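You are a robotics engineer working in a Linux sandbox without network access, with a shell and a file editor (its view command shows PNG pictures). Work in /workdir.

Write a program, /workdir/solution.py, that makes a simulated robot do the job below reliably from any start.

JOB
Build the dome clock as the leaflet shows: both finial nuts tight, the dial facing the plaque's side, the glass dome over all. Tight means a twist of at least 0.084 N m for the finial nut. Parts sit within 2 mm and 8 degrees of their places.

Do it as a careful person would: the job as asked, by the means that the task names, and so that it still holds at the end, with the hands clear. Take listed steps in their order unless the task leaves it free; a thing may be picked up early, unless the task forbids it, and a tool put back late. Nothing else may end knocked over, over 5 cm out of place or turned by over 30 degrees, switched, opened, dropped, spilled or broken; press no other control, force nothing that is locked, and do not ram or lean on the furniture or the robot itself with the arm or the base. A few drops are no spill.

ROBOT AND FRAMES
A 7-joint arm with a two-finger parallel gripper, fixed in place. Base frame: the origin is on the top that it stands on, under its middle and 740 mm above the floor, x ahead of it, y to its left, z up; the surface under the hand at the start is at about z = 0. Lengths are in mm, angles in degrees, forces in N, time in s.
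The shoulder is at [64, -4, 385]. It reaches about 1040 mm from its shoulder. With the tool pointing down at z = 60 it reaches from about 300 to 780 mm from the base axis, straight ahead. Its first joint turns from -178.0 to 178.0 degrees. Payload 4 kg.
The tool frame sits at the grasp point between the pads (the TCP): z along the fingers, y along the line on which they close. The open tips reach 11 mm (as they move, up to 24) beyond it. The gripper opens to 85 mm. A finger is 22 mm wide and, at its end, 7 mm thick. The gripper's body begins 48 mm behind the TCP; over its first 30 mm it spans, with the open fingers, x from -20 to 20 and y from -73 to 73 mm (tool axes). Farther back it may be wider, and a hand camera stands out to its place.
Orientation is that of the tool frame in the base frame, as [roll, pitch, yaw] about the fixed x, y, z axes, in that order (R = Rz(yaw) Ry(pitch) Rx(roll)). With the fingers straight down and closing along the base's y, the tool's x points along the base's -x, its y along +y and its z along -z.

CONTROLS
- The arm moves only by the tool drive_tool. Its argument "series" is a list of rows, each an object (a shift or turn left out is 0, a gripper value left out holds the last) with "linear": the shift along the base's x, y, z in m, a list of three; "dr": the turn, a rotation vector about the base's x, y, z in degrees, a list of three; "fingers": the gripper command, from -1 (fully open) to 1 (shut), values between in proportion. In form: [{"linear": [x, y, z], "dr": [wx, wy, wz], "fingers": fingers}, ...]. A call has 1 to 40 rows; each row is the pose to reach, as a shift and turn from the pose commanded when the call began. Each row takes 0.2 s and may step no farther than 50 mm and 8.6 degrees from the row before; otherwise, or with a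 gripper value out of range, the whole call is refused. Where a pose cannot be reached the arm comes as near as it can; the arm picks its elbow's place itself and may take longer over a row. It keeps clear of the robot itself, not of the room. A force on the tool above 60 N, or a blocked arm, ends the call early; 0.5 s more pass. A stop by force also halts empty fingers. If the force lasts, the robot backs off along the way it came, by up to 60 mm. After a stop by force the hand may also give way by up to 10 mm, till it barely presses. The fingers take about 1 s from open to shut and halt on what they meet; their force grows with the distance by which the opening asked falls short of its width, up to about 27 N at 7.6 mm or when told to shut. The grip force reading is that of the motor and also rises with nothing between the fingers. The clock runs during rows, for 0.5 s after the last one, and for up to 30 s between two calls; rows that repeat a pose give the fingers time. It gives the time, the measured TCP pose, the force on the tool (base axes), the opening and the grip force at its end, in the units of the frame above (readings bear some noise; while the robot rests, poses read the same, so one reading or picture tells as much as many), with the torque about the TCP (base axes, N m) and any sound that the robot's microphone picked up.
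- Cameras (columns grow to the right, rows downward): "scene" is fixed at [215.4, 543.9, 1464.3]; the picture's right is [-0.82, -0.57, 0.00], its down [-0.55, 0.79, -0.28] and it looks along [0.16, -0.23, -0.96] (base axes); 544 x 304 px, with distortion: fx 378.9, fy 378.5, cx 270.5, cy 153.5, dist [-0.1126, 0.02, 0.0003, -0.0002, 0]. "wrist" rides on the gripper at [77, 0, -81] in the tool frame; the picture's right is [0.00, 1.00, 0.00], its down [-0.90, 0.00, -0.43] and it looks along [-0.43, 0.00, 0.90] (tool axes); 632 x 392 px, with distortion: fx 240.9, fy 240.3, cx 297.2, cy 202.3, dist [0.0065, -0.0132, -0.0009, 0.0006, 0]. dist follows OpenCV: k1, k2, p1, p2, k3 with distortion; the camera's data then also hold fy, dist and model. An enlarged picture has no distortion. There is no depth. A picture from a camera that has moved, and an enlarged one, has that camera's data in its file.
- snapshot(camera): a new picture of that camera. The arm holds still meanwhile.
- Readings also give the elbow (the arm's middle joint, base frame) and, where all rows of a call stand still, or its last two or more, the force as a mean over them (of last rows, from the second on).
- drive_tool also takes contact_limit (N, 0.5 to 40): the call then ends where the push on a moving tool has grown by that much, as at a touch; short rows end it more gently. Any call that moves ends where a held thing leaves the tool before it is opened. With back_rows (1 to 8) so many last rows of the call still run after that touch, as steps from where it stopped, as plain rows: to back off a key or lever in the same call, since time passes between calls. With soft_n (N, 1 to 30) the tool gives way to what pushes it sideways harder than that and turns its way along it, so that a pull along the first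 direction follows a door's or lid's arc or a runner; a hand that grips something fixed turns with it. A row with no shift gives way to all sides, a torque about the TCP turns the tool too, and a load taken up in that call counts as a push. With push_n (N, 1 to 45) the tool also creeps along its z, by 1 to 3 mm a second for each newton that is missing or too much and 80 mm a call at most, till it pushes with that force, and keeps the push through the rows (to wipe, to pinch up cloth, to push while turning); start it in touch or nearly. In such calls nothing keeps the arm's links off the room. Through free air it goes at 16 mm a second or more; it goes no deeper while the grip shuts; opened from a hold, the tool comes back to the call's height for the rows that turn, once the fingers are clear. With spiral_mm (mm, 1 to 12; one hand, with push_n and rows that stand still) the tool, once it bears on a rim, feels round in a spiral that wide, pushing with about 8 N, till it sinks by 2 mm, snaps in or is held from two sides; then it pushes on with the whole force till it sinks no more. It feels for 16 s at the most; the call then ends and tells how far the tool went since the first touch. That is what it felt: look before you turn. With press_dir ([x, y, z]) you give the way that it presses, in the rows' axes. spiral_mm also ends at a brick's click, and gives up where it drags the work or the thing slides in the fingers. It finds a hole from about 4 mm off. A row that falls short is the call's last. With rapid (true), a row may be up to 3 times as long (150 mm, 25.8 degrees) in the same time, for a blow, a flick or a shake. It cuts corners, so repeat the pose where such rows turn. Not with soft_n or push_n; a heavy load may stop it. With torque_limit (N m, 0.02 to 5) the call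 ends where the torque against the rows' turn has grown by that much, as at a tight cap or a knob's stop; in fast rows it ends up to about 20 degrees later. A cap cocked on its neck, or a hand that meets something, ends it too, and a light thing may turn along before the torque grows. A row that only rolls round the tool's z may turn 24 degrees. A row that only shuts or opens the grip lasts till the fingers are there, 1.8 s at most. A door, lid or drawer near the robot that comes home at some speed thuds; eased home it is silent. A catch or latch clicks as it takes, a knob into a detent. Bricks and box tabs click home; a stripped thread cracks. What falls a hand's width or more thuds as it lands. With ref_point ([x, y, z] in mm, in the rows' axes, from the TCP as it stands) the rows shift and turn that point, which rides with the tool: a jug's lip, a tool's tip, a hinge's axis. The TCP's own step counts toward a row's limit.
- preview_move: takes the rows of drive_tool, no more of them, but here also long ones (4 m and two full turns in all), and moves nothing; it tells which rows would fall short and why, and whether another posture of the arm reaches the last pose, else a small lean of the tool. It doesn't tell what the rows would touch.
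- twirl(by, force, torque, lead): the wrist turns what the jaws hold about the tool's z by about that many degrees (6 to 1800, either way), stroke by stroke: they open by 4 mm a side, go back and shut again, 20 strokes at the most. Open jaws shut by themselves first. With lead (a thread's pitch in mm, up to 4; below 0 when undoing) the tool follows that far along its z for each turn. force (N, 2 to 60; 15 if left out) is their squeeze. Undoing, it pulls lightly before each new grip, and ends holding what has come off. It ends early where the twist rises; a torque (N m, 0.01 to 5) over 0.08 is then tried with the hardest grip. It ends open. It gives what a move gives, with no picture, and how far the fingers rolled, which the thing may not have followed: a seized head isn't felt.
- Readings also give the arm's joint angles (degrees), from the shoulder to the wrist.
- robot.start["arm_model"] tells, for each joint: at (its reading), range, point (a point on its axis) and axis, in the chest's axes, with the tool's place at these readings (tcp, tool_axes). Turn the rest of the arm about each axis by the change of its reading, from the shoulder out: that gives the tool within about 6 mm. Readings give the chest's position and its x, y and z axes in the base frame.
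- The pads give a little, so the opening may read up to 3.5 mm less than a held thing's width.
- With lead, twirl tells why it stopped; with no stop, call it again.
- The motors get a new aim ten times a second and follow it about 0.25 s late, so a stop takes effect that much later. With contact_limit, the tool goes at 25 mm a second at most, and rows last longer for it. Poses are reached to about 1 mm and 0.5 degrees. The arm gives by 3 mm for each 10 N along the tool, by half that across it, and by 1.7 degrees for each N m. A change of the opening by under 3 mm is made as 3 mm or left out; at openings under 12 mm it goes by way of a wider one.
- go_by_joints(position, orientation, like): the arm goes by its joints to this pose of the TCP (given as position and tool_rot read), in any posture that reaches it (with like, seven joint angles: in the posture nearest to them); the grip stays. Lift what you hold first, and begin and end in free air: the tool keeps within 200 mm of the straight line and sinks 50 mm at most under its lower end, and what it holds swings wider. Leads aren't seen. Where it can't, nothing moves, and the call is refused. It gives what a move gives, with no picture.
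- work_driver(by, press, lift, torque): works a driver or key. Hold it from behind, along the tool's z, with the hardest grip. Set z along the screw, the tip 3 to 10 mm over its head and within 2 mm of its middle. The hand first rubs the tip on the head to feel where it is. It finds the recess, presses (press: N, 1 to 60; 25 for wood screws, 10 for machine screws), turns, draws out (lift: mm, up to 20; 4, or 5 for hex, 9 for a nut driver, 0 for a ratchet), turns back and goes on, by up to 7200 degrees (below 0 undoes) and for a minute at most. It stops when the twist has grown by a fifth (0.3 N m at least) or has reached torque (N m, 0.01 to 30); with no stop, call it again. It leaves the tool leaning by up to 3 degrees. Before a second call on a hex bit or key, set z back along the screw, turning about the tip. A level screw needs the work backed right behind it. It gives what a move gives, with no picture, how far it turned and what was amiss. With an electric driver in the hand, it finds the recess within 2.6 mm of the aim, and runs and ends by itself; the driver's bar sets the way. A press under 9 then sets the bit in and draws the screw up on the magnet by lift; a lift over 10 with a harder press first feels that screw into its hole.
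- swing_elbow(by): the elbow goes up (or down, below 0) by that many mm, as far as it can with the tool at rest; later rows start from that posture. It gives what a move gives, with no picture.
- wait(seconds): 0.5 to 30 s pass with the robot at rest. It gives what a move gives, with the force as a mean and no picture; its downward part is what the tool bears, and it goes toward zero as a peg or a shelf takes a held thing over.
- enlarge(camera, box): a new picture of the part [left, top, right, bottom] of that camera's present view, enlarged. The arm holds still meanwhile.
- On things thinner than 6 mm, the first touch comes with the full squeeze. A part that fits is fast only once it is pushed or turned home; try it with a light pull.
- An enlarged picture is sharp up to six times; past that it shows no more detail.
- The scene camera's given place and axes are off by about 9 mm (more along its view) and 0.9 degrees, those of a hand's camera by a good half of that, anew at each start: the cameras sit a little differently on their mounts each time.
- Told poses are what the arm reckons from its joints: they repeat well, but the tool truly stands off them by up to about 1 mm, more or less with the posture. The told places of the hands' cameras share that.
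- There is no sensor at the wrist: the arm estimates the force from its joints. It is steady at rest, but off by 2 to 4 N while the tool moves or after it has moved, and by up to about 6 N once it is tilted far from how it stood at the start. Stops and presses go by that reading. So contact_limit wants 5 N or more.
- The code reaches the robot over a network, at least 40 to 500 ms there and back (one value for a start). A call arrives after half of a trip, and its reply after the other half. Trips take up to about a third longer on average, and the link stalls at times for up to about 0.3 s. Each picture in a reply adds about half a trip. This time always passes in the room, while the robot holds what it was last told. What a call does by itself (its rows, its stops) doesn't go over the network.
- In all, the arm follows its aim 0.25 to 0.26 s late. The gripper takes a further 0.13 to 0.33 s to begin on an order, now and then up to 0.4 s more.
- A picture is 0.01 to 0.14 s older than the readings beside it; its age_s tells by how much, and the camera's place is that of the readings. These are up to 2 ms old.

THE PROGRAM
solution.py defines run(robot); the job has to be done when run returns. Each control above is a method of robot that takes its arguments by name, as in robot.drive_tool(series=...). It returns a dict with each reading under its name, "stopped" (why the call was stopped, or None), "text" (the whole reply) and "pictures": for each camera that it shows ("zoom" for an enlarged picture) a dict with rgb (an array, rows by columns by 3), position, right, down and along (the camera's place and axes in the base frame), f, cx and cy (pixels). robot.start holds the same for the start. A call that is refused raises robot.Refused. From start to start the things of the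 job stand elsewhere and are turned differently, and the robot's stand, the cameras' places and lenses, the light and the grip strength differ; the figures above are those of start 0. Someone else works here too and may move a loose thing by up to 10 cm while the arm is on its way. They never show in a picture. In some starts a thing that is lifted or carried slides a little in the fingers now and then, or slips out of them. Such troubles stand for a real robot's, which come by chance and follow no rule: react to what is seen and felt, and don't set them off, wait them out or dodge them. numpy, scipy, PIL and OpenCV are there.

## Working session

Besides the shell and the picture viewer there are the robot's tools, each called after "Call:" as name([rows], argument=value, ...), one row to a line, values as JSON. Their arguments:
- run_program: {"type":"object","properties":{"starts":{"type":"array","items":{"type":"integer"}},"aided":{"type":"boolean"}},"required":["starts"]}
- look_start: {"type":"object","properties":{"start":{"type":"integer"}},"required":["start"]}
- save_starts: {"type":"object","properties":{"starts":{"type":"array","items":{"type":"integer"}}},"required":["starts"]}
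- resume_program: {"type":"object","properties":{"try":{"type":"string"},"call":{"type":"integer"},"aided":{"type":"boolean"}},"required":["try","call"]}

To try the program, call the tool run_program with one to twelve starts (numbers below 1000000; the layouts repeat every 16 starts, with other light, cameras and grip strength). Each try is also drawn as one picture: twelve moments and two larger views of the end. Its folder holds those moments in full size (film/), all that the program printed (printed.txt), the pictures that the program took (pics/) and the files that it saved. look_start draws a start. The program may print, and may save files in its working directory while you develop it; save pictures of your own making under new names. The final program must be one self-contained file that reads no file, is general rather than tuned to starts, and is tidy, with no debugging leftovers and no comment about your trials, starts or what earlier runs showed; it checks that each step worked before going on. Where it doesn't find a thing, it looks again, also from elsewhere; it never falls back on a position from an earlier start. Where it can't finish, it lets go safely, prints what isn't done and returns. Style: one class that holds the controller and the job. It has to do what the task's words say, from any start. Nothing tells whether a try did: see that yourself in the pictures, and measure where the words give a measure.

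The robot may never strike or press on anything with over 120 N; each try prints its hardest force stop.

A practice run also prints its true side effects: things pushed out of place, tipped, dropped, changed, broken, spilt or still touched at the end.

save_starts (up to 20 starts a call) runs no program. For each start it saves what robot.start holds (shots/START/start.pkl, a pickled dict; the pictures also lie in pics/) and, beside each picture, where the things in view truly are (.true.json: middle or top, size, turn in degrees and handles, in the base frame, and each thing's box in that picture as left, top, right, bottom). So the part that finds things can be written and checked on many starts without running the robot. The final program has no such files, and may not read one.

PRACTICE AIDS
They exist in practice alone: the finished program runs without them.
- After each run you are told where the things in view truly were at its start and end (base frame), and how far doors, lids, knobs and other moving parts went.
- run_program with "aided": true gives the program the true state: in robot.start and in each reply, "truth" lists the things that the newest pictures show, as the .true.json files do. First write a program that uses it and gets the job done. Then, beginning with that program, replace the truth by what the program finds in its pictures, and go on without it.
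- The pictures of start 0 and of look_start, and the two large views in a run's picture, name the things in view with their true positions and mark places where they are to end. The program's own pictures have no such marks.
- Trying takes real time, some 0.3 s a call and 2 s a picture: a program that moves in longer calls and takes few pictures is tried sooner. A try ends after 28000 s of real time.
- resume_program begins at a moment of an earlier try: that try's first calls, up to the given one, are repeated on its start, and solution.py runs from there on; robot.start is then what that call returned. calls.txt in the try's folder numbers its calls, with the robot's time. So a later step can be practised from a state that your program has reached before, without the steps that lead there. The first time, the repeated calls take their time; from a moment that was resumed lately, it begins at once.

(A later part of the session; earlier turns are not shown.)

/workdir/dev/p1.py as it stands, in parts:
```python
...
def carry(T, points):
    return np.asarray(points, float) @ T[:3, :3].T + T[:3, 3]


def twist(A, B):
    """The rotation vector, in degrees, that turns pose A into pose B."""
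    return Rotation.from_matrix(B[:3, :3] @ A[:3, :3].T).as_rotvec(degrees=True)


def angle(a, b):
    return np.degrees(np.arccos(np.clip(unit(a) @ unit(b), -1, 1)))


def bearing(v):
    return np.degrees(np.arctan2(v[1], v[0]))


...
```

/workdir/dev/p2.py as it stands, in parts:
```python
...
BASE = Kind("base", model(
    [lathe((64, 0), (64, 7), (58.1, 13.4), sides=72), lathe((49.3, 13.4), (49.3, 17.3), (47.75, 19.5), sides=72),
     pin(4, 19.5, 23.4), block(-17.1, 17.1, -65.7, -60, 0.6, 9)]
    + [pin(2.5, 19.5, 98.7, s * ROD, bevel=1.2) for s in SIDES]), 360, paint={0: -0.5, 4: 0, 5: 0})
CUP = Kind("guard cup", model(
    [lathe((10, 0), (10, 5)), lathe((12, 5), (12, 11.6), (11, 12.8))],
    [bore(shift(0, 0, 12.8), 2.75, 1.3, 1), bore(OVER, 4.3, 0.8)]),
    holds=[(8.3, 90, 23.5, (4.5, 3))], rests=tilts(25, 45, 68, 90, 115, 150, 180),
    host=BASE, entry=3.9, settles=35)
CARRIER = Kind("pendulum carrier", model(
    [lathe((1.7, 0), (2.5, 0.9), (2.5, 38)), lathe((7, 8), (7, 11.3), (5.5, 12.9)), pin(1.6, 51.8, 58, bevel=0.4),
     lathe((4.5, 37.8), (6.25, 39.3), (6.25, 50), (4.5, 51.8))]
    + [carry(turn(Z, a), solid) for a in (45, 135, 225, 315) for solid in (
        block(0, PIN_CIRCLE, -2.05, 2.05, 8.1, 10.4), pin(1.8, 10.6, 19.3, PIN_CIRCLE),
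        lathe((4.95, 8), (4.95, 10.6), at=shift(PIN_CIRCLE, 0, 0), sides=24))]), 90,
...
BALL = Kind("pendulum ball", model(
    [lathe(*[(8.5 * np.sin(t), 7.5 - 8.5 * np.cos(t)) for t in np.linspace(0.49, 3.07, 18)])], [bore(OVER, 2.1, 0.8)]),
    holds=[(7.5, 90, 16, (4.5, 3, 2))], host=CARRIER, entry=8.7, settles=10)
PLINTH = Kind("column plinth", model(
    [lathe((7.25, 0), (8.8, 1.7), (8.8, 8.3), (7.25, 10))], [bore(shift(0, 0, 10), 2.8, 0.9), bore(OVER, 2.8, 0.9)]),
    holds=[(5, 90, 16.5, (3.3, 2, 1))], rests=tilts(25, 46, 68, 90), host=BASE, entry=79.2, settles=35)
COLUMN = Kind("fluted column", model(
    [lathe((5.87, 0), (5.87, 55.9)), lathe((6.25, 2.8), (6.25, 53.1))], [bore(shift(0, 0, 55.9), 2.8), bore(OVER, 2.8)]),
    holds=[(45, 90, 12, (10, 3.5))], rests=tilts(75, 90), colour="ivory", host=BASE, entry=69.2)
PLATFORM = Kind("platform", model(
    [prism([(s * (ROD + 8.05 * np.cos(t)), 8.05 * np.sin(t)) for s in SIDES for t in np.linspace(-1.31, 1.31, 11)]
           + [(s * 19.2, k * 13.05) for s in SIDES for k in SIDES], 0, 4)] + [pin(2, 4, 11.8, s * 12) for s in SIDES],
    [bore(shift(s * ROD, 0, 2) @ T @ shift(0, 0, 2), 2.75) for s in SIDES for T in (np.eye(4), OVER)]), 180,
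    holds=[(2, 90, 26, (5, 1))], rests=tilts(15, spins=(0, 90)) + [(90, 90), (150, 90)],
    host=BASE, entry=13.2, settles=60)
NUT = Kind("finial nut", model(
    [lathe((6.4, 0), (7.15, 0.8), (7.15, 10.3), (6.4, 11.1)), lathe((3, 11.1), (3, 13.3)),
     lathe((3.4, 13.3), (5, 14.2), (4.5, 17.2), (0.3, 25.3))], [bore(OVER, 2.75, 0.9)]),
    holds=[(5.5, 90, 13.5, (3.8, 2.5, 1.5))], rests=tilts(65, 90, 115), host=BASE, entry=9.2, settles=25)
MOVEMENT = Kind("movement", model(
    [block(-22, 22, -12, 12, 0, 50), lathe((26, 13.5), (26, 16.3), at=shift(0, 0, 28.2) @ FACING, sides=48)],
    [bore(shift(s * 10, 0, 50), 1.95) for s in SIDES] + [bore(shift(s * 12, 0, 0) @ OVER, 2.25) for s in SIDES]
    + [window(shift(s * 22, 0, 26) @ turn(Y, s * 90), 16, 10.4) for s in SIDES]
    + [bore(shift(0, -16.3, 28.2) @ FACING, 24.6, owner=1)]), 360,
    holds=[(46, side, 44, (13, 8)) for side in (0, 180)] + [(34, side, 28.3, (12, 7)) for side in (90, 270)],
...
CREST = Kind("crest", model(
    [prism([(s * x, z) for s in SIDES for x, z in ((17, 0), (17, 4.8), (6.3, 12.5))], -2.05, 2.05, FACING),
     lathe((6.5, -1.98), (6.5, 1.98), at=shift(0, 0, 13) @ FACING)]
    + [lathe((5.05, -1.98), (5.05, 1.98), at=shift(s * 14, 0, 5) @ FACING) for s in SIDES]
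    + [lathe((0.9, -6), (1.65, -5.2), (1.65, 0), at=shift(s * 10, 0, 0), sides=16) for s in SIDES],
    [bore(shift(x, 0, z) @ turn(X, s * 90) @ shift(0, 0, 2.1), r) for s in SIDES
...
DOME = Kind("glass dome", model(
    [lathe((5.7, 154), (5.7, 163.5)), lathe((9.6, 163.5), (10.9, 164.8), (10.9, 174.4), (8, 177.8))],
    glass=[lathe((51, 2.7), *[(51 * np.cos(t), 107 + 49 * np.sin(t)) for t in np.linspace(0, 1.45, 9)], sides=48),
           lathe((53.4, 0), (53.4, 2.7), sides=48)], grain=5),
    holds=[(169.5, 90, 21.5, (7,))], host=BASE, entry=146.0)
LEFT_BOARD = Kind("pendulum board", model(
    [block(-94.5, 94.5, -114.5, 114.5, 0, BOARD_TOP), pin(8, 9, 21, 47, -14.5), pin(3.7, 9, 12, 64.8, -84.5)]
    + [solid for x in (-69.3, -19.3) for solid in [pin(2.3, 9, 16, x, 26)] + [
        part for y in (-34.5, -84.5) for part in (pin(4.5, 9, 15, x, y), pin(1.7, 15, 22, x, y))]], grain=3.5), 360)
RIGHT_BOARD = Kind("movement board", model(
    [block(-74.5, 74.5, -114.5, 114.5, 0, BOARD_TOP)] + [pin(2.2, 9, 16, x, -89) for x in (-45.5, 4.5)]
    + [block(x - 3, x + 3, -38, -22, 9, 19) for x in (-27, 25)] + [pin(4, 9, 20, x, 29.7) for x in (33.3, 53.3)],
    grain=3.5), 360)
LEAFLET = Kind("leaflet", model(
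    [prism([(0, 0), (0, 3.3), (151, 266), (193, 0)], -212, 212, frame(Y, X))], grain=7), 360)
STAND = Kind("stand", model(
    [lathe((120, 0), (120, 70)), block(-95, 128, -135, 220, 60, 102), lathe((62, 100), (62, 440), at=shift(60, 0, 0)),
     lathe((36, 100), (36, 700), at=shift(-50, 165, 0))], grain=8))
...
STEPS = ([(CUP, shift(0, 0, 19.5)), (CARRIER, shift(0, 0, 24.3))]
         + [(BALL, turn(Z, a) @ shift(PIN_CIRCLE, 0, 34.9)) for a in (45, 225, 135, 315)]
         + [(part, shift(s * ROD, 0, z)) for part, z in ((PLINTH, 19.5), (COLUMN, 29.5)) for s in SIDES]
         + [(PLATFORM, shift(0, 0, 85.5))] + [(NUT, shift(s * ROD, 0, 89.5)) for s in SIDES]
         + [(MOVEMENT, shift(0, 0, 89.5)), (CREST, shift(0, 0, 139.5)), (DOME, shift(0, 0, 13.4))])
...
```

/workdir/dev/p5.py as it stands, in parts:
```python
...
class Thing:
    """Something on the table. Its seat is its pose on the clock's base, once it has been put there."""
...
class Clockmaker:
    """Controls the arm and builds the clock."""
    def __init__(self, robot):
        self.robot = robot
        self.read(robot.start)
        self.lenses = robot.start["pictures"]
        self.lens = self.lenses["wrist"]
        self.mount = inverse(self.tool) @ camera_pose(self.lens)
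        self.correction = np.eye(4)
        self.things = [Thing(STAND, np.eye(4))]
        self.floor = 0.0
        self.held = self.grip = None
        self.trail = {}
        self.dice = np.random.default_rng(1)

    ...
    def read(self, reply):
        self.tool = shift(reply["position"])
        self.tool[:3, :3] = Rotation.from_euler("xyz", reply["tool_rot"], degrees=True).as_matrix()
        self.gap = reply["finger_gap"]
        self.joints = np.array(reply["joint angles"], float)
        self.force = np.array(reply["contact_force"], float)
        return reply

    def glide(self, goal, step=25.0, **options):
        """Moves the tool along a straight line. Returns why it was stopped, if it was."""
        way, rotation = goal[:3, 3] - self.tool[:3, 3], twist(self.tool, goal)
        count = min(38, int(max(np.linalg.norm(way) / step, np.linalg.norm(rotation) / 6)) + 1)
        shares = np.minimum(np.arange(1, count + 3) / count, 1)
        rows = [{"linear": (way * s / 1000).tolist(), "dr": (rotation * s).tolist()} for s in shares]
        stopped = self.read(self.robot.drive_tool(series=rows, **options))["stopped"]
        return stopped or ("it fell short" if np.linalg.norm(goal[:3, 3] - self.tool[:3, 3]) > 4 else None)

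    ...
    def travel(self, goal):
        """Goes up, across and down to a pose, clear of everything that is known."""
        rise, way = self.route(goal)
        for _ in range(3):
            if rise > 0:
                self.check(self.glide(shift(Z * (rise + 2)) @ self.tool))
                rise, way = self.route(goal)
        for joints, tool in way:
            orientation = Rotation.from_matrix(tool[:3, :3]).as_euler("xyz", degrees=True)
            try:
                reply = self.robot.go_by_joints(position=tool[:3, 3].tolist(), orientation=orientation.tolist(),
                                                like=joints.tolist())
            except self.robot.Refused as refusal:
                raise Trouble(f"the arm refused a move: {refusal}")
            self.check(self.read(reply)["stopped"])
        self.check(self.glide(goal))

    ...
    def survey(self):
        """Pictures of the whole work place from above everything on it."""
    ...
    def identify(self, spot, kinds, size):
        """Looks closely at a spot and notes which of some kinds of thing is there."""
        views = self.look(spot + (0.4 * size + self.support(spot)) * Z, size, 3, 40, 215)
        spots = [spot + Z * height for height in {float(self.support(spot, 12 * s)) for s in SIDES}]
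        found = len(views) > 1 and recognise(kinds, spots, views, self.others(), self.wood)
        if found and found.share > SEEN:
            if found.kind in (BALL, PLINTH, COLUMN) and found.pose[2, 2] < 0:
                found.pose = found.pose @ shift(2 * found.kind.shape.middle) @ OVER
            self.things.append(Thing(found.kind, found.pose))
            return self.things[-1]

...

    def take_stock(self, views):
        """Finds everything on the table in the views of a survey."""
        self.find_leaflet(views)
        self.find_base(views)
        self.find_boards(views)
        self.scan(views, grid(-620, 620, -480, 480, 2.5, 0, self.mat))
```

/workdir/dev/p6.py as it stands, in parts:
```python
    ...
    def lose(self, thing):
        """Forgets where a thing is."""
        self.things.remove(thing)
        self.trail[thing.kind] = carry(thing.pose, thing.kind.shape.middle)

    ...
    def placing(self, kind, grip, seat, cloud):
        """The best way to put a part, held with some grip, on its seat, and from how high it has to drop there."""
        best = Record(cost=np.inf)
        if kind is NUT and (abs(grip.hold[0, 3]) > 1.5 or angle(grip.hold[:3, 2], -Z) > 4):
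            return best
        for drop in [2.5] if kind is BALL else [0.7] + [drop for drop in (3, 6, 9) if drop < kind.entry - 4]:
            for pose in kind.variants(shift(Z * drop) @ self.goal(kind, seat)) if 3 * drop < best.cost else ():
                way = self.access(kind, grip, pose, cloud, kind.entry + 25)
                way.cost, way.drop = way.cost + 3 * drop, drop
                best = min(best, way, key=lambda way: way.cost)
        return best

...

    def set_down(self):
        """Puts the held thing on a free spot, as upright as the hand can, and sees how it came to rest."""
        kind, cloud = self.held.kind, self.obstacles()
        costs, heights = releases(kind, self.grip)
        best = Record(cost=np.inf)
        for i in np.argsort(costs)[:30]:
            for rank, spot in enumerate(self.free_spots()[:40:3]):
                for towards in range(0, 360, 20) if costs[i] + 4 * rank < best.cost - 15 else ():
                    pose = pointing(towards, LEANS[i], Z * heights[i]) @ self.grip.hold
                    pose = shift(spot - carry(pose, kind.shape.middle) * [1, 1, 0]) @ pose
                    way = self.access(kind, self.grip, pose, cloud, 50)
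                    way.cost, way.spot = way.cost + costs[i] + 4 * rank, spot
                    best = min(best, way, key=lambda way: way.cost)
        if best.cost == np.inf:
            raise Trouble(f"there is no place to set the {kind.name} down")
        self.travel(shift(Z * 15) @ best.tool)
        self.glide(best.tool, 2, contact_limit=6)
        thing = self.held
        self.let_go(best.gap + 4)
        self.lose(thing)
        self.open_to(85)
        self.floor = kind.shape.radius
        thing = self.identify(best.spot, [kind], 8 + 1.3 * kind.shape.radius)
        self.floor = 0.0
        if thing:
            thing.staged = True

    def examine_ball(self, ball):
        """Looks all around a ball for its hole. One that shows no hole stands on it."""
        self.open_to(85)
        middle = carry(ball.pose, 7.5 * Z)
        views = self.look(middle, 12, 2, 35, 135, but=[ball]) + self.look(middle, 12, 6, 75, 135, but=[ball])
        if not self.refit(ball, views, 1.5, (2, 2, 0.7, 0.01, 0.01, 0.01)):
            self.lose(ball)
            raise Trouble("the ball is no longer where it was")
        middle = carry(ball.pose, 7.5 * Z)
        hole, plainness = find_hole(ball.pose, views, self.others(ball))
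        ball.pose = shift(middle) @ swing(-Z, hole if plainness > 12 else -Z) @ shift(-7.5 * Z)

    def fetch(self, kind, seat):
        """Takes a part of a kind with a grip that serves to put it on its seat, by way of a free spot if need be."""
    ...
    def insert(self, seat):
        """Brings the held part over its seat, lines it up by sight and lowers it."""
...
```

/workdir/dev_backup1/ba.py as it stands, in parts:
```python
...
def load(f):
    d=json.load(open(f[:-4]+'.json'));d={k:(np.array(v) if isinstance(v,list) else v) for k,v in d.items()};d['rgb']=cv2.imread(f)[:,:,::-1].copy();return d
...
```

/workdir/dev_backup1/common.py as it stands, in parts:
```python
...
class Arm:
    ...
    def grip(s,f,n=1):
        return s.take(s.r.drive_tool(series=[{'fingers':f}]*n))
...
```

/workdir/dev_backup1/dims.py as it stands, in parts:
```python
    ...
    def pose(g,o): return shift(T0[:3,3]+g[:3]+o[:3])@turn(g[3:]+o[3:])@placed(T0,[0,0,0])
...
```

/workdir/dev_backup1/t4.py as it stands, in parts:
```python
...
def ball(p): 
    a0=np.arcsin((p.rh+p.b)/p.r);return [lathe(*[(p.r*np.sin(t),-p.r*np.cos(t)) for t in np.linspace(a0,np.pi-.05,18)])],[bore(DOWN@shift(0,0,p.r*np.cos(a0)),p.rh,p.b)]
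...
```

```bash
cd /workdir && sed -i 's/for drop in \[2.5\] if kind is BALL/for drop in [2.5, 4] if kind is BALL/' dev/p6.py && cat > dev/p7.py <<'E'

    def tighten(self):
        raise SystemExit

    def recover(self):
        if self.held:
            if self.gap < self.grip.width - 5:
                thing = self.held
                thing.pose = self.tool @ self.grip.hold
                self.held = self.grip = None
                self.lose(thing)
            else:
                self.set_down()

    def build(self):
        if len(self.things) == 1:
            self.take_stock(self.survey())
        while (done := sum(thing.seat is not None for thing in self.things) - 1) < len(STEPS):
            kind, seat = STEPS[done]
            for attempt in range(4):
                try:
                    self.fetch(kind, seat)
                    self.insert(seat)
                    break
                except Trouble as trouble:
                    print(trouble)
                    if "not on its seat" in str(trouble):
                        return
                    self.recover()
            else:
                return
E
cat > dev/patch.py <<'E'

import pickle,time,sys,traceback
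np.set_printoptions(suppress=True,precision=2,linewidth=170)
ALL=[BASE,CUP,CARRIER,BALL,PLINTH,COLUMN,PLATFORM,NUT,MOVEMENT,CREST,DOME,LEFT_BOARD,RIGHT_BOARD,LEAFLET,STAND];KN={k.name:k for k in ALL}
class Spy:
    def __init__(s,robot): s.r=robot;s.n=0;s.start=robot.start;s.Refused=robot.Refused;s.truth={};s.f=open('log.txt','w',buffering=1);s.last=None
    def log(s,*a): print(f'[{s.n}]',*a,file=s.f)
    def __getattr__(s,name):
        def call(**k):
            s.n+=1
            try: r=getattr(s.r,name)(**k)
            except s.Refused as e: s.log(name,'REFUSED',e);raise
            if 'truth' in r: s.truth=r['truth']
            if 'position' in r:
                s.last=r;extra={a:b for a,b in k.items() if a not in('series','position','orientation','like')}
                s.log(' .',name[:5],len(k.get('series',[])),extra or '',r['position'],r['tool_rot'],'F',r['contact_force'],'g',r['finger_gap'],*(['STOP',r['stopped']] if r['stopped'] else []),*[f'{a}={r[a]}' for a in r if 'sound' in a or 'heard' in a])
                if name not in('drive_tool','go_by_joints') or r['stopped']: s.log('   TEXT',r['text'][:700].replace('\n',' | '))
            return r
        return call
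def state(c):
    return dict(things=[(t.kind.name,t.pose.copy(),t.seat,t.staged) for t in c.things],held=c.things.index(c.held) if c.held in c.things else None,grip=c.grip and dict(vars(c.grip)),
        tool=c.tool,gap=c.gap,**{a:getattr(c,a,None) for a in('correction','mat','wood','table','mount')})
def instrument(c,spy):
    LOG=[];G=globals()
    pic=c.picture
    def picture(*a,**k):
        v=pic(*a,**k);v.name=spy.n;v.tool=c.tool;v.gap=c.gap;return v
    c.picture=picture
    def pv(v): return dict(name=v.name,pose=v.pose,told=v.told,f=v.f,centre=v.centre,tool=v.tool,gap=v.gap)
    f0=G['fit'];f1=G['recognise'];f2=G['find_hole']
    def fit(shape,T,views,*a,**k):
        r=f0(shape,T,views,*a,**k);who=sys._getframe(1).f_code.co_name
        if who in('refit','settle'):
            kind=[x for x in ALL if x.shape is shape][0];d=r[0][:3,3]-T[:3,3];w=twist(T,r[0])
            if who=='settle': d=d@c.tool[:3,:3];w=w@c.tool[:3,:3]
            spy.log('  fit',who,kind.name,[v.name for v in views],'d',d,'w',w,f'share {r[1]:.2f} len {r[2]:.0f}')
            s=state(c);s.pop('table');LOG.append(dict(n=spy.n,who=who,kind=kind.name,prior=T,pose=r[0],share=r[1],views=[pv(v) for v in views],state=s,truth=spy.truth))
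        return r
    def recognise(kinds,spots,views,others,wood):
        r=f1(kinds,spots,views,others,wood)
        spy.log('  recognise',[v.name for v in views],r and f'{r.kind.name} {carry(r.pose,r.kind.shape.middle)} tilt {angle(r.pose[:3,2],Z):.0f} share {r.share:.2f}')
        s=state(c);s.pop('table');LOG.append(dict(n=spy.n,who='recognise',kinds=[k.name for k in kinds],spots=spots,kind=r and r.kind.name,pose=r and r.pose,views=[pv(v) for v in views],state=s,truth=spy.truth))
        return r
    def find_hole(ball,views,others):
        r=f2(ball,views,others);tr=[t['tilt'] for t in spy.truth if 'ball' in t['name'] and np.linalg.norm(t['centre']-ball[:3,3])<14]
        spy.log('  hole',f'tilt {angle(r[0],-Z):.0f} az {bearing(r[0]):.0f} score {r[1]:.1f} truth',tr)
        s=state(c);s.pop('table');LOG.append(dict(n=spy.n,who='hole',kind=BALL.name,pose=ball,views=[pv(v) for v in views],state=s,truth=spy.truth))
        return r
    G.update(fit=fit,recognise=recognise,find_hole=find_hole)
    def wrapm(name,show):
        m=getattr(c,name)
        def w(*a,**k):
            if name in('fetch','insert','tighten','set_down'): pickle.dump(dict(state(c),lenses=c.lenses),open(f'state_{spy.n}.pkl','wb'))
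            spy.log('==',name,show(*a),f'cpu {time.process_time():.0f}')
            try: return m(*a,**k)
            except Trouble as e: spy.log('!! TROUBLE in',name,e);raise
        setattr(c,name,w)
    def way(w): T=w.tool;return f"c{w.cost:.0f} pitch{w.grip.pitch} hold{w.grip.hold[:3,3]} gap{w.gap} lean{np.degrees(np.arcsin(T[2,0])):.0f}/{np.degrees(np.arcsin(T[2,1])):.0f}"
    wrapm('fetch',lambda k,s:k.name);wrapm('pick',lambda t,w:f'{t.kind.name} {t.pose[:3,3]} tilt {angle(t.pose[:3,2],Z):.0f} '+way(w));wrapm('insert',lambda s:c.held.kind.name)
    for n in('set_down','tighten','recover','survey','take_stock'): wrapm(n,lambda *a:'')
    wrapm('search',lambda k,p:f'{k.name} {p}')
    return LOG
def run(robot):
    spy=Spy(robot)
    if RESUME:
        s=pickle.load(open(RESUME,'rb'));spy.start=dict(robot.start,pictures=s['lenses']);spy.n=int(RESUME.split('_')[-1][:-4])
    c=Clockmaker(spy)
    if RESUME:
        for a in('correction','mat','wood','table','mount'): setattr(c,a,s[a])
        c.things=[]
        for n,T,seat,st in s['things']: t=Thing(KN[n],T);t.seat=seat;t.staged=st;c.things.append(t)
        if s['held'] is not None: c.held=c.things[s['held']];c.grip=Record(**s['grip'])
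    LOG=instrument(c,spy)
    try: main(c)
    except SystemExit: pass
    except Exception: traceback.print_exc(file=sys.stdout)
    finally: pickle.dump(LOG,open('fits.pkl','wb'))
    print('calls',spy.n,'cpu',round(time.process_time()))
def main(c): c.build()
E
cat > dev/mk.sh <<'E'
#!/bin/bash
# usage: mk.sh [state.pkl] [extra.py]
cd /workdir; { cat dev/p1.py dev/p2.py dev/p3.py dev/p4.py dev/p4b.py dev/p5.py dev/p6.py dev/p7.py dev/patch.py; echo "RESUME='$1'"; [ -n "$2" ] && cat $2; } > solution.py; python3 -m py_compile solution.py
E
chmod +x dev/mk.sh; dev/mk.sh
```

```text
(no output)
```

Call:
run_program(starts=[0], aided=true)

```text
start 0: the program ran to its end; ended at 1922 s after 1037 calls; force stops 2, the hardest at 64 N; side effects: none; picture: runs/017_start0/film.png
truly, at the start (base frame, mm): dome clock base middle [486.0, 109.0, 50.0], turned -45.0 degrees; guard cup middle [626.0, 142.0, 7.0], turned 10.0 degrees; pendulum carrier middle [629.0, 357.0, 38.0], turned 113.0 degrees; pendulum ball middle [706.0, 404.0, 8.0], turned -39.0 degrees; pendulum ball middle [370.0, 238.0, 8.0], turned 60.0 degrees; pendulum ball middle [523.0, 470.0, 8.0], turned 22.0 degrees; pendulum ball middle [471.0, 386.0, 8.0], turned 162.0 degrees; column plinth middle [440.0, 239.0, 5.0], turned 80.0 degrees; fluted column middle [668.0, 272.0, 37.0], turned -135.0 degrees; column plinth middle [407.0, 194.0, 5.0], turned 137.0 degrees; fluted column middle [615.0, 219.0, 37.0], turned -135.0 degrees; clock platform middle [295.0, 51.0, 25.0], turned -135.0 degrees; dome clock movement middle [300.0, 298.0, 27.0], turned -152.0 degrees; dial crest middle [307.0, -22.0, 27.0], turned -135.0 degrees; glass dome middle [304.0, -209.0, 89.0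], turned -170.0 degrees; finial nut middle [453.0, -45.0, 7.0], turned -30.0 degrees
truly, at the end (base frame, mm): dome clock base middle [486.0, 109.0, 50.0], turned -45.0 degrees; pendulum carrier middle [487.0, 110.0, 54.0], turned 131.0 degrees; clock platform middle [295.0, 51.0, 25.0], turned -135.0 degrees; dome clock movement middle [300.0, 298.0, 27.0], turned -152.0 degrees; dial crest middle [307.0, -22.0, 27.0], turned -135.0 degrees; glass dome middle [304.0, -209.0, 89.0], turned -170.0 degrees; movement parts board middle [316.0, 30.0, 11.0], turned -135.0 degrees; leaflet middle [635.0, -41.0, 133.0], turned -135.0 degrees
a move was stopped: the held thing left the tool; the commanded pose is now the measured one
a move was stopped: the force on the tool passed its limit at 63 N (the readings are from after the stop); the commanded pose is now the measured one
a move was stopped: it fell short
a move was stopped: the force on the tool passed its limit at 64 N (the readings are from after the stop); the commanded pose is now the measured one
calls 1037 cpu 252
```

```bash
cd /workdir/runs/017_start0 && grep -n '==\|!!\|STOP\|hole' log.txt | cut -c1-190 | sed 's/^[0-9]*://' | head -90
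```

```text
[0] == survey  cpu 1
[65] == take_stock  cpu 7
[200] == fetch guard cup cpu 35
[200] == pick guard cup [625.73 141.9    0.31] tilt 0 c9 pitch0 hold[-0.    0.   27.98] gap32.5 lean-0/0 cpu 35
[218] == insert guard cup cpu 36
[231] == fetch pendulum carrier cpu 37
[231] == pick pendulum carrier [628.35 356.9    9.24] tilt 0 c5 pitch0 hold[-0.  0. 62.] gap21 lean0/0 cpu 37
[246] == insert pendulum carrier cpu 38
[260] == fetch pendulum ball cpu 39
[260] == pick pendulum ball [369.79 238.08   0.06] tilt 0 c52 pitch0 hold[-0.    0.   27.45] gap25 lean0/0 cpu 59
[275] == set_down  cpu 59
[329]   hole tilt 26 az 110 score -0.2 truth [0]
[329] == pick pendulum ball [260.79 440.96   0.3 ] tilt 0 c26 pitch5 hold[-6.35  0.   27.43] gap25 lean-5/0 cpu 77
[344] == insert pendulum ball cpu 77
[357] == fetch pendulum ball cpu 80
[357] == pick pendulum ball [470.7  385.77   0.1 ] tilt 0 c53 pitch0 hold[-0.    0.   27.45] gap25 lean-0/-0 cpu 86
[371] == set_down  cpu 87
[420]   hole tilt 28 az -55 score 0.7 truth [0]
[420] == pick pendulum ball [239.27 420.27   0.36] tilt 0 c30 pitch-5 hold[ 6.35  0.   27.43] gap25 lean5/0 cpu 110
[436] == insert pendulum ball cpu 110
[451] == fetch pendulum ball cpu 113
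[451] == pick pendulum ball [522.92 470.18   0.24] tilt 0 c54 pitch0 hold[-0.    0.   27.45] gap25 lean-0/0 cpu 130
[465] == set_down  cpu 131
[520]   hole tilt 118 az 161 score 116.8 truth [116]
[520] == pick pendulum ball [272.1  442.55  11.58] tilt 118 c170 pitch-95 hold[-3.97  0.   19.3 ] gap25 lean-23/0 cpu 139
[535] == set_down  cpu 140
[588]   hole tilt 79 az 104 score 64.8 truth [79]
[588] == pick pendulum ball [258.78 447.96   6.58] tilt 79 c93 pitch-70 hold[-14.05   0.    24.02] gap25 lean-9/0 cpu 147
[604] == set_down  cpu 148
[659]   hole tilt 26 az 25 score 0.6 truth [0]
[659] == pick pendulum ball [280.56 441.03   0.23] tilt 0 c37 pitch5 hold[-6.35  0.   27.43] gap25 lean-5/0 cpu 171
[674] == insert pendulum ball cpu 171
[688] == fetch pendulum ball cpu 173
[688] == pick pendulum ball [706.12 403.54   0.22] tilt 0 c56 pitch-10 hold[-1.3   0.   27.34] gap25 lean10/0 cpu 179
[702] == set_down  cpu 179
[757]   hole tilt 26 az 25 score -0.3 truth [0]
[757] == pick pendulum ball [260.17 438.97   0.26] tilt 0 c38 pitch0 hold[ 3.5   0.   28.95] gap25 lean0/0 cpu 202
[772] == insert pendulum ball cpu 202
[787] == fetch column plinth cpu 204
[787] == pick column plinth [407.43 193.34   0.26] tilt 0 c23 pitch0 hold[-3.5   0.   26.14] gap25.5 lean-0/-0 cpu 212
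[802] == insert column plinth cpu 212
[817] == fetch column plinth cpu 214
[817] == pick column plinth [440.37 238.89   0.62] tilt 0 c22 pitch0 hold[ 3.5   0.   26.14] gap25.5 lean0/0 cpu 224
[831] == insert column plinth cpu 224
[845] == fetch fluted column cpu 225
[845] == pick fluted column [614.57 218.76   8.99] tilt 0 c16 pitch0 hold[-0.   0.  59.5] gap21 lean0/-0 cpu 227
[860] == insert fluted column cpu 227
[874] == fetch fluted column cpu 229
[874] == pick fluted column [667.5  271.75   9.01] tilt 0 c17 pitch0 hold[-0.   0.  59.5] gap21 lean0/-0 cpu 230
[888] == insert fluted column cpu 230
[890]  . go_by 0  [553.0, 187.3, 175.3] [-179.9, 0.2, -44.8] F [-0.7, -0.8, 1.4] g 0.0 STOP the held thing left the tool; the commanded pose is now the measured one heard=thud
[890] !! TROUBLE in insert a move was stopped: the held thing left the tool; the commanded pose is now the measured one
[890] == recover  cpu 232
[890] == fetch fluted column cpu 232
[890] == search fluted column [552.53 187.17 143.66] cpu 232
[891] == survey  cpu 233
[963]  . go_by 0  [358.2, -369.2, 124.0] [176.8, 5.0, 2.6] F [-0.9, -1.1, 3.5] g 85.1 STOP the force on the tool passed its limit at 63 N (the readings are from after the stop); the comm
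[963] !! TROUBLE in search a move was stopped: the force on the tool passed its limit at 63 N (the readings are from after the stop); the commanded pose is now the measured one
[963] !! TROUBLE in fetch a move was stopped: the force on the tool passed its limit at 63 N (the readings are from after the stop); the commanded pose is now the measured one
[963] == recover  cpu 243
[963] == fetch fluted column cpu 243
[963] == search fluted column [552.53 187.17 143.66] cpu 243
[963] == survey  cpu 244
[966] !! TROUBLE in survey a move was stopped: it fell short
[966] !! TROUBLE in search a move was stopped: it fell short
[966] !! TROUBLE in fetch a move was stopped: it fell short
[966] == recover  cpu 244
[966] == fetch fluted column cpu 244
[966] == search fluted column [552.53 187.17 143.66] cpu 244
[966] == survey  cpu 245
[1037]  . go_by 0  [356.6, -366.4, 123.6] [177.4, 5.7, 5.6] F [-1.7, -0.2, 3.6] g 85.1 STOP the force on the tool passed its limit at 64 N (the readings are from after the stop); the com
[1037] !! TROUBLE in search a move was stopped: the force on the tool passed its limit at 64 N (the readings are from after the stop); the commanded pose is now the measured one
[1037] !! TROUBLE in fetch a move was stopped: the force on the tool passed its limit at 64 N (the readings are from after the stop); the commanded pose is now the measured one
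[1037] == recover  cpu 252
```

View /workdir/runs/017_start0/film.png

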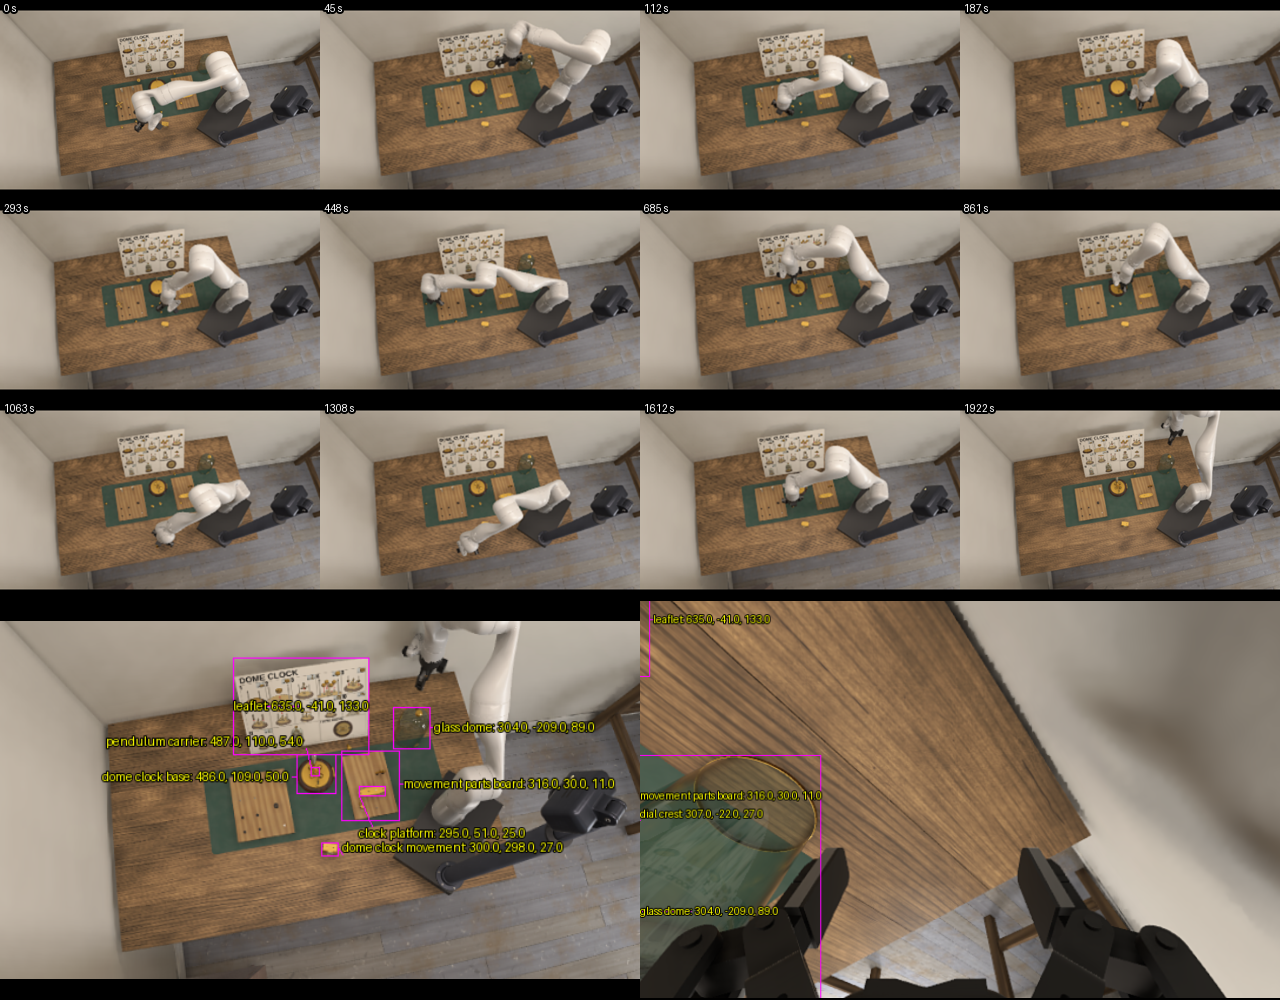

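```bash
cd /workdir/runs/017_start0 && awk -F'[][]' '($2>=200 && $2<=260) || ($2>=344&&$2<=357) || ($2>=874&&$2<=891)' log.txt | cut -c1-170; cd /workdir; ls runs/017_start0/pics | awk -F_ '$1>890 && $1<965' | grep png | tr '\n' ' '
```

```text
[200]   recognise [192, 196, 200] pendulum ball [369.79 238.08   8.05] tilt 0 share 0.73
[200] == fetch guard cup cpu 35
[200] == pick guard cup [625.73 141.9    0.31] tilt 0 c9 pitch0 hold[-0.    0.   27.98] gap32.5 lean-0/0 cpu 35
[201]  . drive 1  [325.5, 226.2, 103.1] [-180.0, 0.1, -165.3] F [-0.8, -0.6, 0.7] g 32.6
[202]  . go_by 0  [389.9, 231.3, 94.1] [179.9, 0.1, 130.3] F [-1.1, -0.8, -1.1] g 32.6
[203]  . go_by 0  [452.1, 224.4, 87.0] [179.9, -0.2, 69.3] F [1.0, -0.9, 1.1] g 32.6
[204]  . go_by 0  [514.9, 207.0, 81.6] [-179.9, 0.1, 5.3] F [-1.9, -1.2, 1.1] g 32.6
[205]  . go_by 0  [571.5, 180.0, 77.6] [180.0, 0.1, -55.8] F [-2.3, -1.2, -0.9] g 32.6
[206]  . go_by 0  [625.8, 142.5, 75.1] [180.0, 0.0, -119.9] F [-1.1, 0.0, 0.9] g 32.6
[207]  . drive 3  [625.6, 141.0, 53.3] [180.0, 0.0, -119.9] F [-1.0, -0.5, 0.1] g 32.6
[208]  . drive 3  [625.4, 141.5, 67.9] [180.0, 0.0, -119.9] F [-0.8, -0.8, 1.0] g 32.6
[209]  . drive 4  [586.9, 163.1, 68.7] [180.0, 0.0, -119.9] F [-0.9, -1.1, 0.7] g 32.6
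[211]  . drive 4  [625.4, 141.2, 67.7] [180.0, 0.0, -119.9] F [-1.4, 0.0, -0.5] g 32.6
[212]  . drive 3  [625.4, 140.9, 53.9] [180.0, 0.0, -119.9] F [-0.9, -0.4, -0.7] g 32.6
[213]   fit refit guard cup [210, 213] d [-0.06  0.4  -0.13] w [-0. -0.  0.] share 0.75 len 168
[214]  . drive 5 {'contact_limit': 7} [625.7, 142.2, 43.0] [180.0, 0.0, -120.4] F [-0.3, -0.9, 0.5] g 32.6
[215]  . drive 7 {'contact_limit': 7} [625.9, 142.5, 28.0] [179.9, 0.0, -119.9] F [0.0, -0.8, 2.4] g 32.6
[216]  . drive 1  [626.0, 142.6, 28.2] [-180.0, 0.0, -119.9] F [-0.1, -0.8, 2.7] g 24.0
[217]  . drive 8  [625.8, 142.3, 50.3] [179.9, 0.0, -119.9] F [-0.8, -2.0, -0.6] g 24.0
[218]   fit settle guard cup [218] d [-0.51  0.43  0.26] w [-0.01 -0.04  0.  ] share 0.78 len 141
[218] == insert guard cup cpu 36
[219]  . drive 5  [626.1, 142.5, 101.9] [179.9, 0.0, -119.9] F [0.8, -0.2, 0.1] g 24.0
[220]  . go_by 0  [486.2, 109.9, 100.2] [179.8, -0.3, -90.0] F [-0.1, -0.8, 0.2] g 24.0
[221]  . drive 4  [486.3, 109.1, 60.1] [-179.8, 0.0, -90.0] F [-0.5, -2.9, 0.1] g 24.0
[222]   fit settle guard cup [222] d [ 0.37 -0.1   0.21] w [-0.06 -0.3   0.01] share 0.74 len 132
[223]   fit refit base [223] d [0.23 0.4  0.01] w [-0.02 -0.   -0.13] share 0.64 len 762
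[223]   fit refit base [222] d [-0.04  0.06 -0.04] w [-0.   -0.   -0.01] share 0.95 len 29
[224]  . drive 5  [486.1, 109.7, 55.5] [179.8, -0.3, -90.0] F [-0.4, -1.1, 0.2] g 24.0
[225]   fit settle guard cup [225] d [-0.28  0.46 -0.17] w [-0.03 -0.01  0.  ] share 0.74 len 136
[226]   fit refit base [226] d [-0.31 -0.09  0.22] w [-0.03 -0.    0.01] share 0.62 len 724
[226]   fit refit base [225] d [-0.05  0.06 -0.  ] w [0.   0.01 0.01] share 0.96 len 24
[227]  . drive 4  [486.6, 110.1, 54.1] [179.8, -0.3, -90.0] F [-1.5, -1.3, 0.1] g 24.0
[228]  . drive 10 {'contact_limit': 6} [486.6, 110.2, 48.7] [179.8, -0.3, -90.0] F [-1.9, -0.6, 0.2] g 24.0
[229]  . drive 1  [486.6, 110.2, 48.7] [-179.5, -0.4, -90.0] F [-2.5, -0.8, 0.4] g 32.6
[230]  . drive 8  [486.5, 110.3, 73.9] [-179.5, -0.4, -90.0] F [-2.0, -1.0, 0.4] g 32.6
[231]   fit refit guard cup [231] d [ 0.37 -0.13  0.36] w [ 0.12  0.1  -0.  ] share 0.73 len 154
[231] == fetch pendulum carrier cpu 37
[231] == pick pendulum carrier [628.35 356.9    9.24] tilt 0 c5 pitch0 hold[-0.  0. 62.] gap21 lean0/0 cpu 37
[232]  . drive 1  [486.4, 110.2, 73.6] [-179.5, -0.4, -90.0] F [-2.0, -1.0, 0.4] g 20.8
[233]  . drive 5  [486.2, 109.7, 126.9] [-179.5, -0.4, -90.0] F [0.5, -0.9, -1.1] g 20.8
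[234]  . go_by 0  [628.6, 357.1, 124.4] [179.8, -0.2, -97.6] F [-1.4, -0.7, 0.9] g 20.8
[235]  . drive 4  [628.1, 356.8, 96.6] [-179.8, 0.3, -97.7] F [-0.1, -1.1, 1.6] g 20.8
[236]  . drive 3  [627.9, 356.6, 112.0] [-179.7, 0.3, -97.6] F [0.1, -0.4, 0.0] g 20.8
[237]  . drive 4  [583.7, 362.8, 111.5] [-179.8, 0.2, -97.6] F [0.1, -1.4, 1.9] g 20.8
[239]  . drive 4  [627.5, 356.9, 110.9] [-179.8, 0.2, -97.7] F [-0.5, 0.7, 1.0] g 20.8
[240]  . drive 3  [629.1, 356.4, 97.2] [-179.8, 0.3, -97.6] F [-0.6, 1.2, 0.5] g 20.8
[241]   fit refit pendulum carrier [238, 241] d [-0.08  0.21  0.03] w [-0.    0.    0.06] share 0.69 len 363
[242]  . drive 5 {'contact_limit': 7} [627.9, 357.1, 86.4] [-180.0, 0.0, -98.0] F [-1.6, -1.3, 1.5] g 20.8
[243]  . drive 8 {'contact_limit': 7} [628.3, 357.4, 70.8] [180.0, 0.0, -97.5] F [-1.3, -1.1, 1.5] g 20.8
[244]  . drive 1  [628.3, 357.5, 70.9] [180.0, 0.0, -97.5] F [-1.4, -1.1, 1.7] g 12.2
[245]  . drive 8  [628.5, 357.3, 92.8] [180.0, 0.0, -97.5] F [-0.4, -0.6, -0.9] g 12.2
[246]   fit settle pendulum carrier [246] d [-0.    0.11 -0.04] w [-0.06  0.08 -0.05] share 0.64 len 302
[246] == insert pendulum carrier cpu 38
[247]  . drive 5  [628.5, 357.5, 151.8] [180.0, 0.0, -97.5] F [-0.2, -1.1, 0.0] g 12.2
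[248]  . go_by 0  [486.2, 109.7, 125.6] [-180.0, 0.2, -74.7] F [0.3, 0.6, -0.4] g 12.2
[249]  . drive 3  [485.5, 110.2, 103.1] [-180.0, 0.2, -74.7] F [-1.1, -0.2, 0.3] g 12.2
[250]   fit settle pendulum carrier [250] d [-0.26  0.11 -0.08] w [-0.12 -0.14  0.11] share 0.65 len 308
[251]   fit refit base [251] d [ 0.31 -0.08  0.11] w [ 0.   -0.02  0.07] share 0.70 len 859
[251]   fit refit guard cup [250] d [-0.13  0.06 -0.02] w [-0. -0.  0.] share 0.77 len 76
[252]  . drive 5  [486.1, 109.4, 98.5] [-180.0, 0.2, -74.7] F [-0.8, 0.5, 1.1] g 12.2
[253]   fit settle pendulum carrier [253] d [ 0.21  0.17 -0.  ] w [ 0.    0.53 -0.  ] share 0.62 len 285
[254]   fit refit base [254] d [-0.15 -0.1  -0.01] w [ 0.    0.   -0.03] share 0.67 len 837
[254]   fit refit guard cup [253] d [-0.03  0.03 -0.01] w [-0. -0.  0.] share 0.71 len 60
[255]  . drive 4  [486.7, 109.8, 95.6] [-179.6, 0.4, -74.7] F [-0.6, 0.5, 0.2] g 12.2
[256]  . drive 10 {'contact_limit': 6} [486.3, 109.5, 90.5] [180.0, 0.5, -74.4] F [-0.3, -0.8, 1.1] g 12.2
[257]  . drive 6 {'contact_limit': 7} [486.5, 109.4, 87.2] [180.0, 0.5, -74.4] F [-1.4, -0.9, 1.6] g 12.2
[258]  . drive 1  [486.5, 109.4, 87.2] [180.0, 0.5, -74.4] F [-1.5, -0.9, 2.1] g 20.8
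[259]  . drive 8  [486.0, 109.3, 112.2] [180.0, 0.5, -74.4] F [0.1, -0.8, 0.6] g 20.8
[260]   fit refit pendulum carrier [260] d [0.32 0.04 0.82] w [ 0.13 -0.12  0.55] share 0.66 len 329
[260] == fetch pendulum ball cpu 39
[260] == pick pendulum ball [369.79 238.08   0.06] tilt 0 c52 pitch0 hold[-0.    0.   27.45] gap25 lean0/0 cpu 59
[344]   fit settle pendulum ball [344] d [0.79 0.57 0.34] w [ 0. -0. -0.] share 0.79 len 27
[344] == insert pendulum ball cpu 77
[345]  . drive 7  [259.3, 449.3, 151.6] [-179.9, 5.1, 105.3] F [-1.5, 1.1, 0.0] g 15.7
[346]  . go_by 0  [514.2, 115.6, 150.2] [179.7, 4.8, 45.0] F [-1.2, 1.5, -0.5] g 15.7
[347]  . drive 5  [513.5, 116.4, 80.9] [-179.7, 4.7, 45.0] F [0.0, -0.4, 0.6] g 15.7
[348]   fit settle pendulum ball [348] d [ 0.05  0.63 -0.56] w [ 0. -0. -0.] share 0.66 len 23
[349]   fit refit base [349] d [ 0.57 -0.66  0.49] w [ 0.02 -0.01  0.18] share 0.73 len 779
[349]   fit refit pendulum carrier [348] d [ 0.   -0.05 -0.04] w [-0.   -0.   -0.19] share 0.55 len 96
[350]  . drive 5  [514.3, 115.5, 76.5] [179.8, 4.8, 45.0] F [0.3, -1.4, 0.5] g 15.7
[351]   fit settle pendulum ball [351] d [-0.16 -0.46 -1.45] w [ 0.  0. -0.] share 0.73 len 25
[351]   fit settle pendulum ball [351] d [ 0.25 -0.42 -1.96] w [ 0.  0. -0.] share 0.76 len 26
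[351]   fit settle pendulum ball [351] d [-0.62 -1.38 -1.38] w [ 0.  0. -0.] share 0.11 len 4
[351]   fit settle pendulum ball [351] d [ 3.36  1.04 -4.43] w [-0.  0.  0.] share 0.30 len 12
[351]   fit settle pendulum ball [351] d [ 3.77  0.64 -2.43] w [-0. -0.  0.] share 0.19 len 8
[351]   fit settle pendulum ball [351] d [ 1.81  0.28 -1.82] w [ 0. -0. -0.] share 0.16 len 6
[351]   fit settle pendulum ball [351] d [ 3.99  1.   -2.4 ] w [-0. -0.  0.] share 0.19 len 7
[351]   fit settle pendulum ball [351] d [-0.75 -0.23 -1.15] w [-0.  0.  0.] share 0.38 len 13
[351]   fit settle pendulum ball [351] d [ 3.69  0.93 -5.81] w [-0.  0.  0.] share 0.20 len 8
[351]   fit settle pendulum ball [351] d [ 7.26  1.03 -8.33] w [-0.  0.  0.] share 0.31 len 12
[351]   fit settle pendulum ball [351] d [ 4.25 -0.42 -5.96] w [ 0.  0. -0.] share 0.76 len 26
[351]   fit settle pendulum ball [351] d [ 5.15 -0.32 -5.05] w [-0.  0.  0.] share 0.18 len 6
[351]   fit settle pendulum ball [351] d [ 0.87  0.56 -1.74] w [-0. -0.  0.] share 0.12 len 4
[352]   fit refit base [352] d [-0.03  0.08 -0.31] w [ 0.01  0.   -0.23] share 0.73 len 780
[352]   fit refit pendulum carrier [351] d [-0.03  0.02 -0.02] w [-0.   -0.    0.27] share 0.56 len 67
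[353]  . drive 5  [513.6, 115.3, 71.4] [179.8, 4.8, 45.0] F [0.7, -1.0, 2.1] g 15.7
[354]  . drive 11 {'contact_limit': 6} [514.2, 114.7, 65.7] [179.8, 4.8, 45.0] F [-0.4, -0.5, 1.7] g 15.7
[355]  . drive 1  [514.2, 114.6, 65.7] [-179.7, 4.7, 45.0] F [-1.6, -0.5, 1.7] g 25.6
[356]  . drive 8  [514.4, 114.8, 90.8] [-179.7, 4.7, 45.1] F [-1.0, 0.1, -1.6] g 25.6
[357]   fit refit pendulum ball [357] d [ 0.03 -0.86 -0.22] w [-0.2  -0.01  0.  ] share 0.76 len 40
[357] == fetch pendulum ball cpu 80
[357] == pick pendulum ball [470.7  385.77   0.1 ] tilt 0 c53 pitch0 hold[-0.    0.   27.45] gap25 lean-0/-0 cpu 86
[874]   fit refit fluted column [874] d [-0.13 -0.42 -0.03] w [-1.12 -0.16  0.  ] share 0.67 len 79
[874] == fetch fluted column cpu 229
[874] == pick fluted column [667.5  271.75   9.01] tilt 0 c17 pitch0 hold[-0.   0.  59.5] gap21 lean0/-0 cpu 230
[875]  . drive 4  [514.0, 82.3, 152.5] [179.9, -0.2, -75.1] F [-2.3, -0.9, 0.9] g 21.8
[876]  . go_by 0  [667.8, 271.7, 125.3] [-179.8, -0.1, -45.2] F [-2.7, -1.0, 1.4] g 21.8
[877]  . drive 4  [667.1, 271.5, 93.0] [179.7, 0.0, -44.7] F [-1.6, -0.3, 1.9] g 21.8
[878]  . drive 3  [667.4, 271.8, 108.3] [179.7, 0.0, -44.7] F [-1.2, -1.1, 2.3] g 21.8
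[879]  . drive 4  [634.7, 239.9, 108.1] [179.7, 0.0, -44.7] F [-0.5, -0.7, 2.5] g 21.8
[881]  . drive 4  [667.1, 271.3, 108.3] [179.7, 0.0, -44.7] F [-0.2, -2.0, 0.0] g 21.8
[882]  . drive 3  [667.5, 271.3, 93.1] [179.7, 0.0, -44.7] F [-2.1, -0.9, 1.2] g 21.8
[883]   fit refit fluted column [880, 883] d [ 0.   -0.02 -0.15] w [-0.01  0.01  0.  ] share 0.49 len 77
[884]  . drive 4 {'contact_limit': 7} [667.1, 271.2, 82.7] [-179.8, -0.1, -45.2] F [-1.7, -0.2, 1.8] g 21.8
[885]  . drive 7 {'contact_limit': 7} [668.1, 272.0, 68.4] [180.0, 0.3, -44.8] F [-0.9, -0.9, 2.6] g 21.8
[886]  . drive 1  [668.0, 272.0, 68.2] [180.0, 0.3, -44.8] F [-0.8, -0.9, 2.6] g 11.2
[887]  . drive 8  [668.0, 272.0, 90.9] [180.0, 0.3, -44.8] F [-1.0, 0.2, 0.2] g 11.2
[888]   fit settle fluted column [888] d [-0.29 -0.2   0.05] w [ 0.15 -0.48 -0.  ] share 0.44 len 44
[888] == insert fluted column cpu 230
[889]  . drive 6  [667.9, 272.1, 177.0] [180.0, 0.3, -44.8] F [-1.1, -0.5, 0.6] g 11.2
[890]  . go_by 0  [553.0, 187.3, 175.3] [-179.9, 0.2, -44.8] F [-0.7, -0.8, 1.4] g 0.0 STOP the held thing left the tool; the commanded pose is now the measured one heard
[890]    TEXT clock: 1721.5 | position: [553.0, 187.3, 175.3] | tool_rot: [-179.9, 0.2, -44.8] | contact_force: [-0.7, -0.8, 1.4] | wrist_torque: [0.23, -0.25, -0.05] | f
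[890] !! TROUBLE in insert a move was stopped: the held thing left the tool; the commanded pose is now the measured one
[890] == recover  cpu 232
[890] == fetch fluted column cpu 232
[890] == search fluted column [552.53 187.17 143.66] cpu 232
[891]  . drive 1  [553.3, 187.7, 175.4] [-179.8, 0.2, -44.7] F [-0.9, -0.8, 1.0] g 85.1
[891] == survey  cpu 233
895_zoom.png 899_zoom.png 900_zoom.png 902_zoom.png 903_zoom.png 909_zoom.png 916_zoom.png 919_zoom.png 924_zoom.png 928_zoom.png 929_zoom.png 931_zoom.png 932_zoom.png 938_zoom.png 945_zoom.png 948_zoom.png 953_zoom.png 957_zoom.png 958_zoom.png 964_zoom.png 
```

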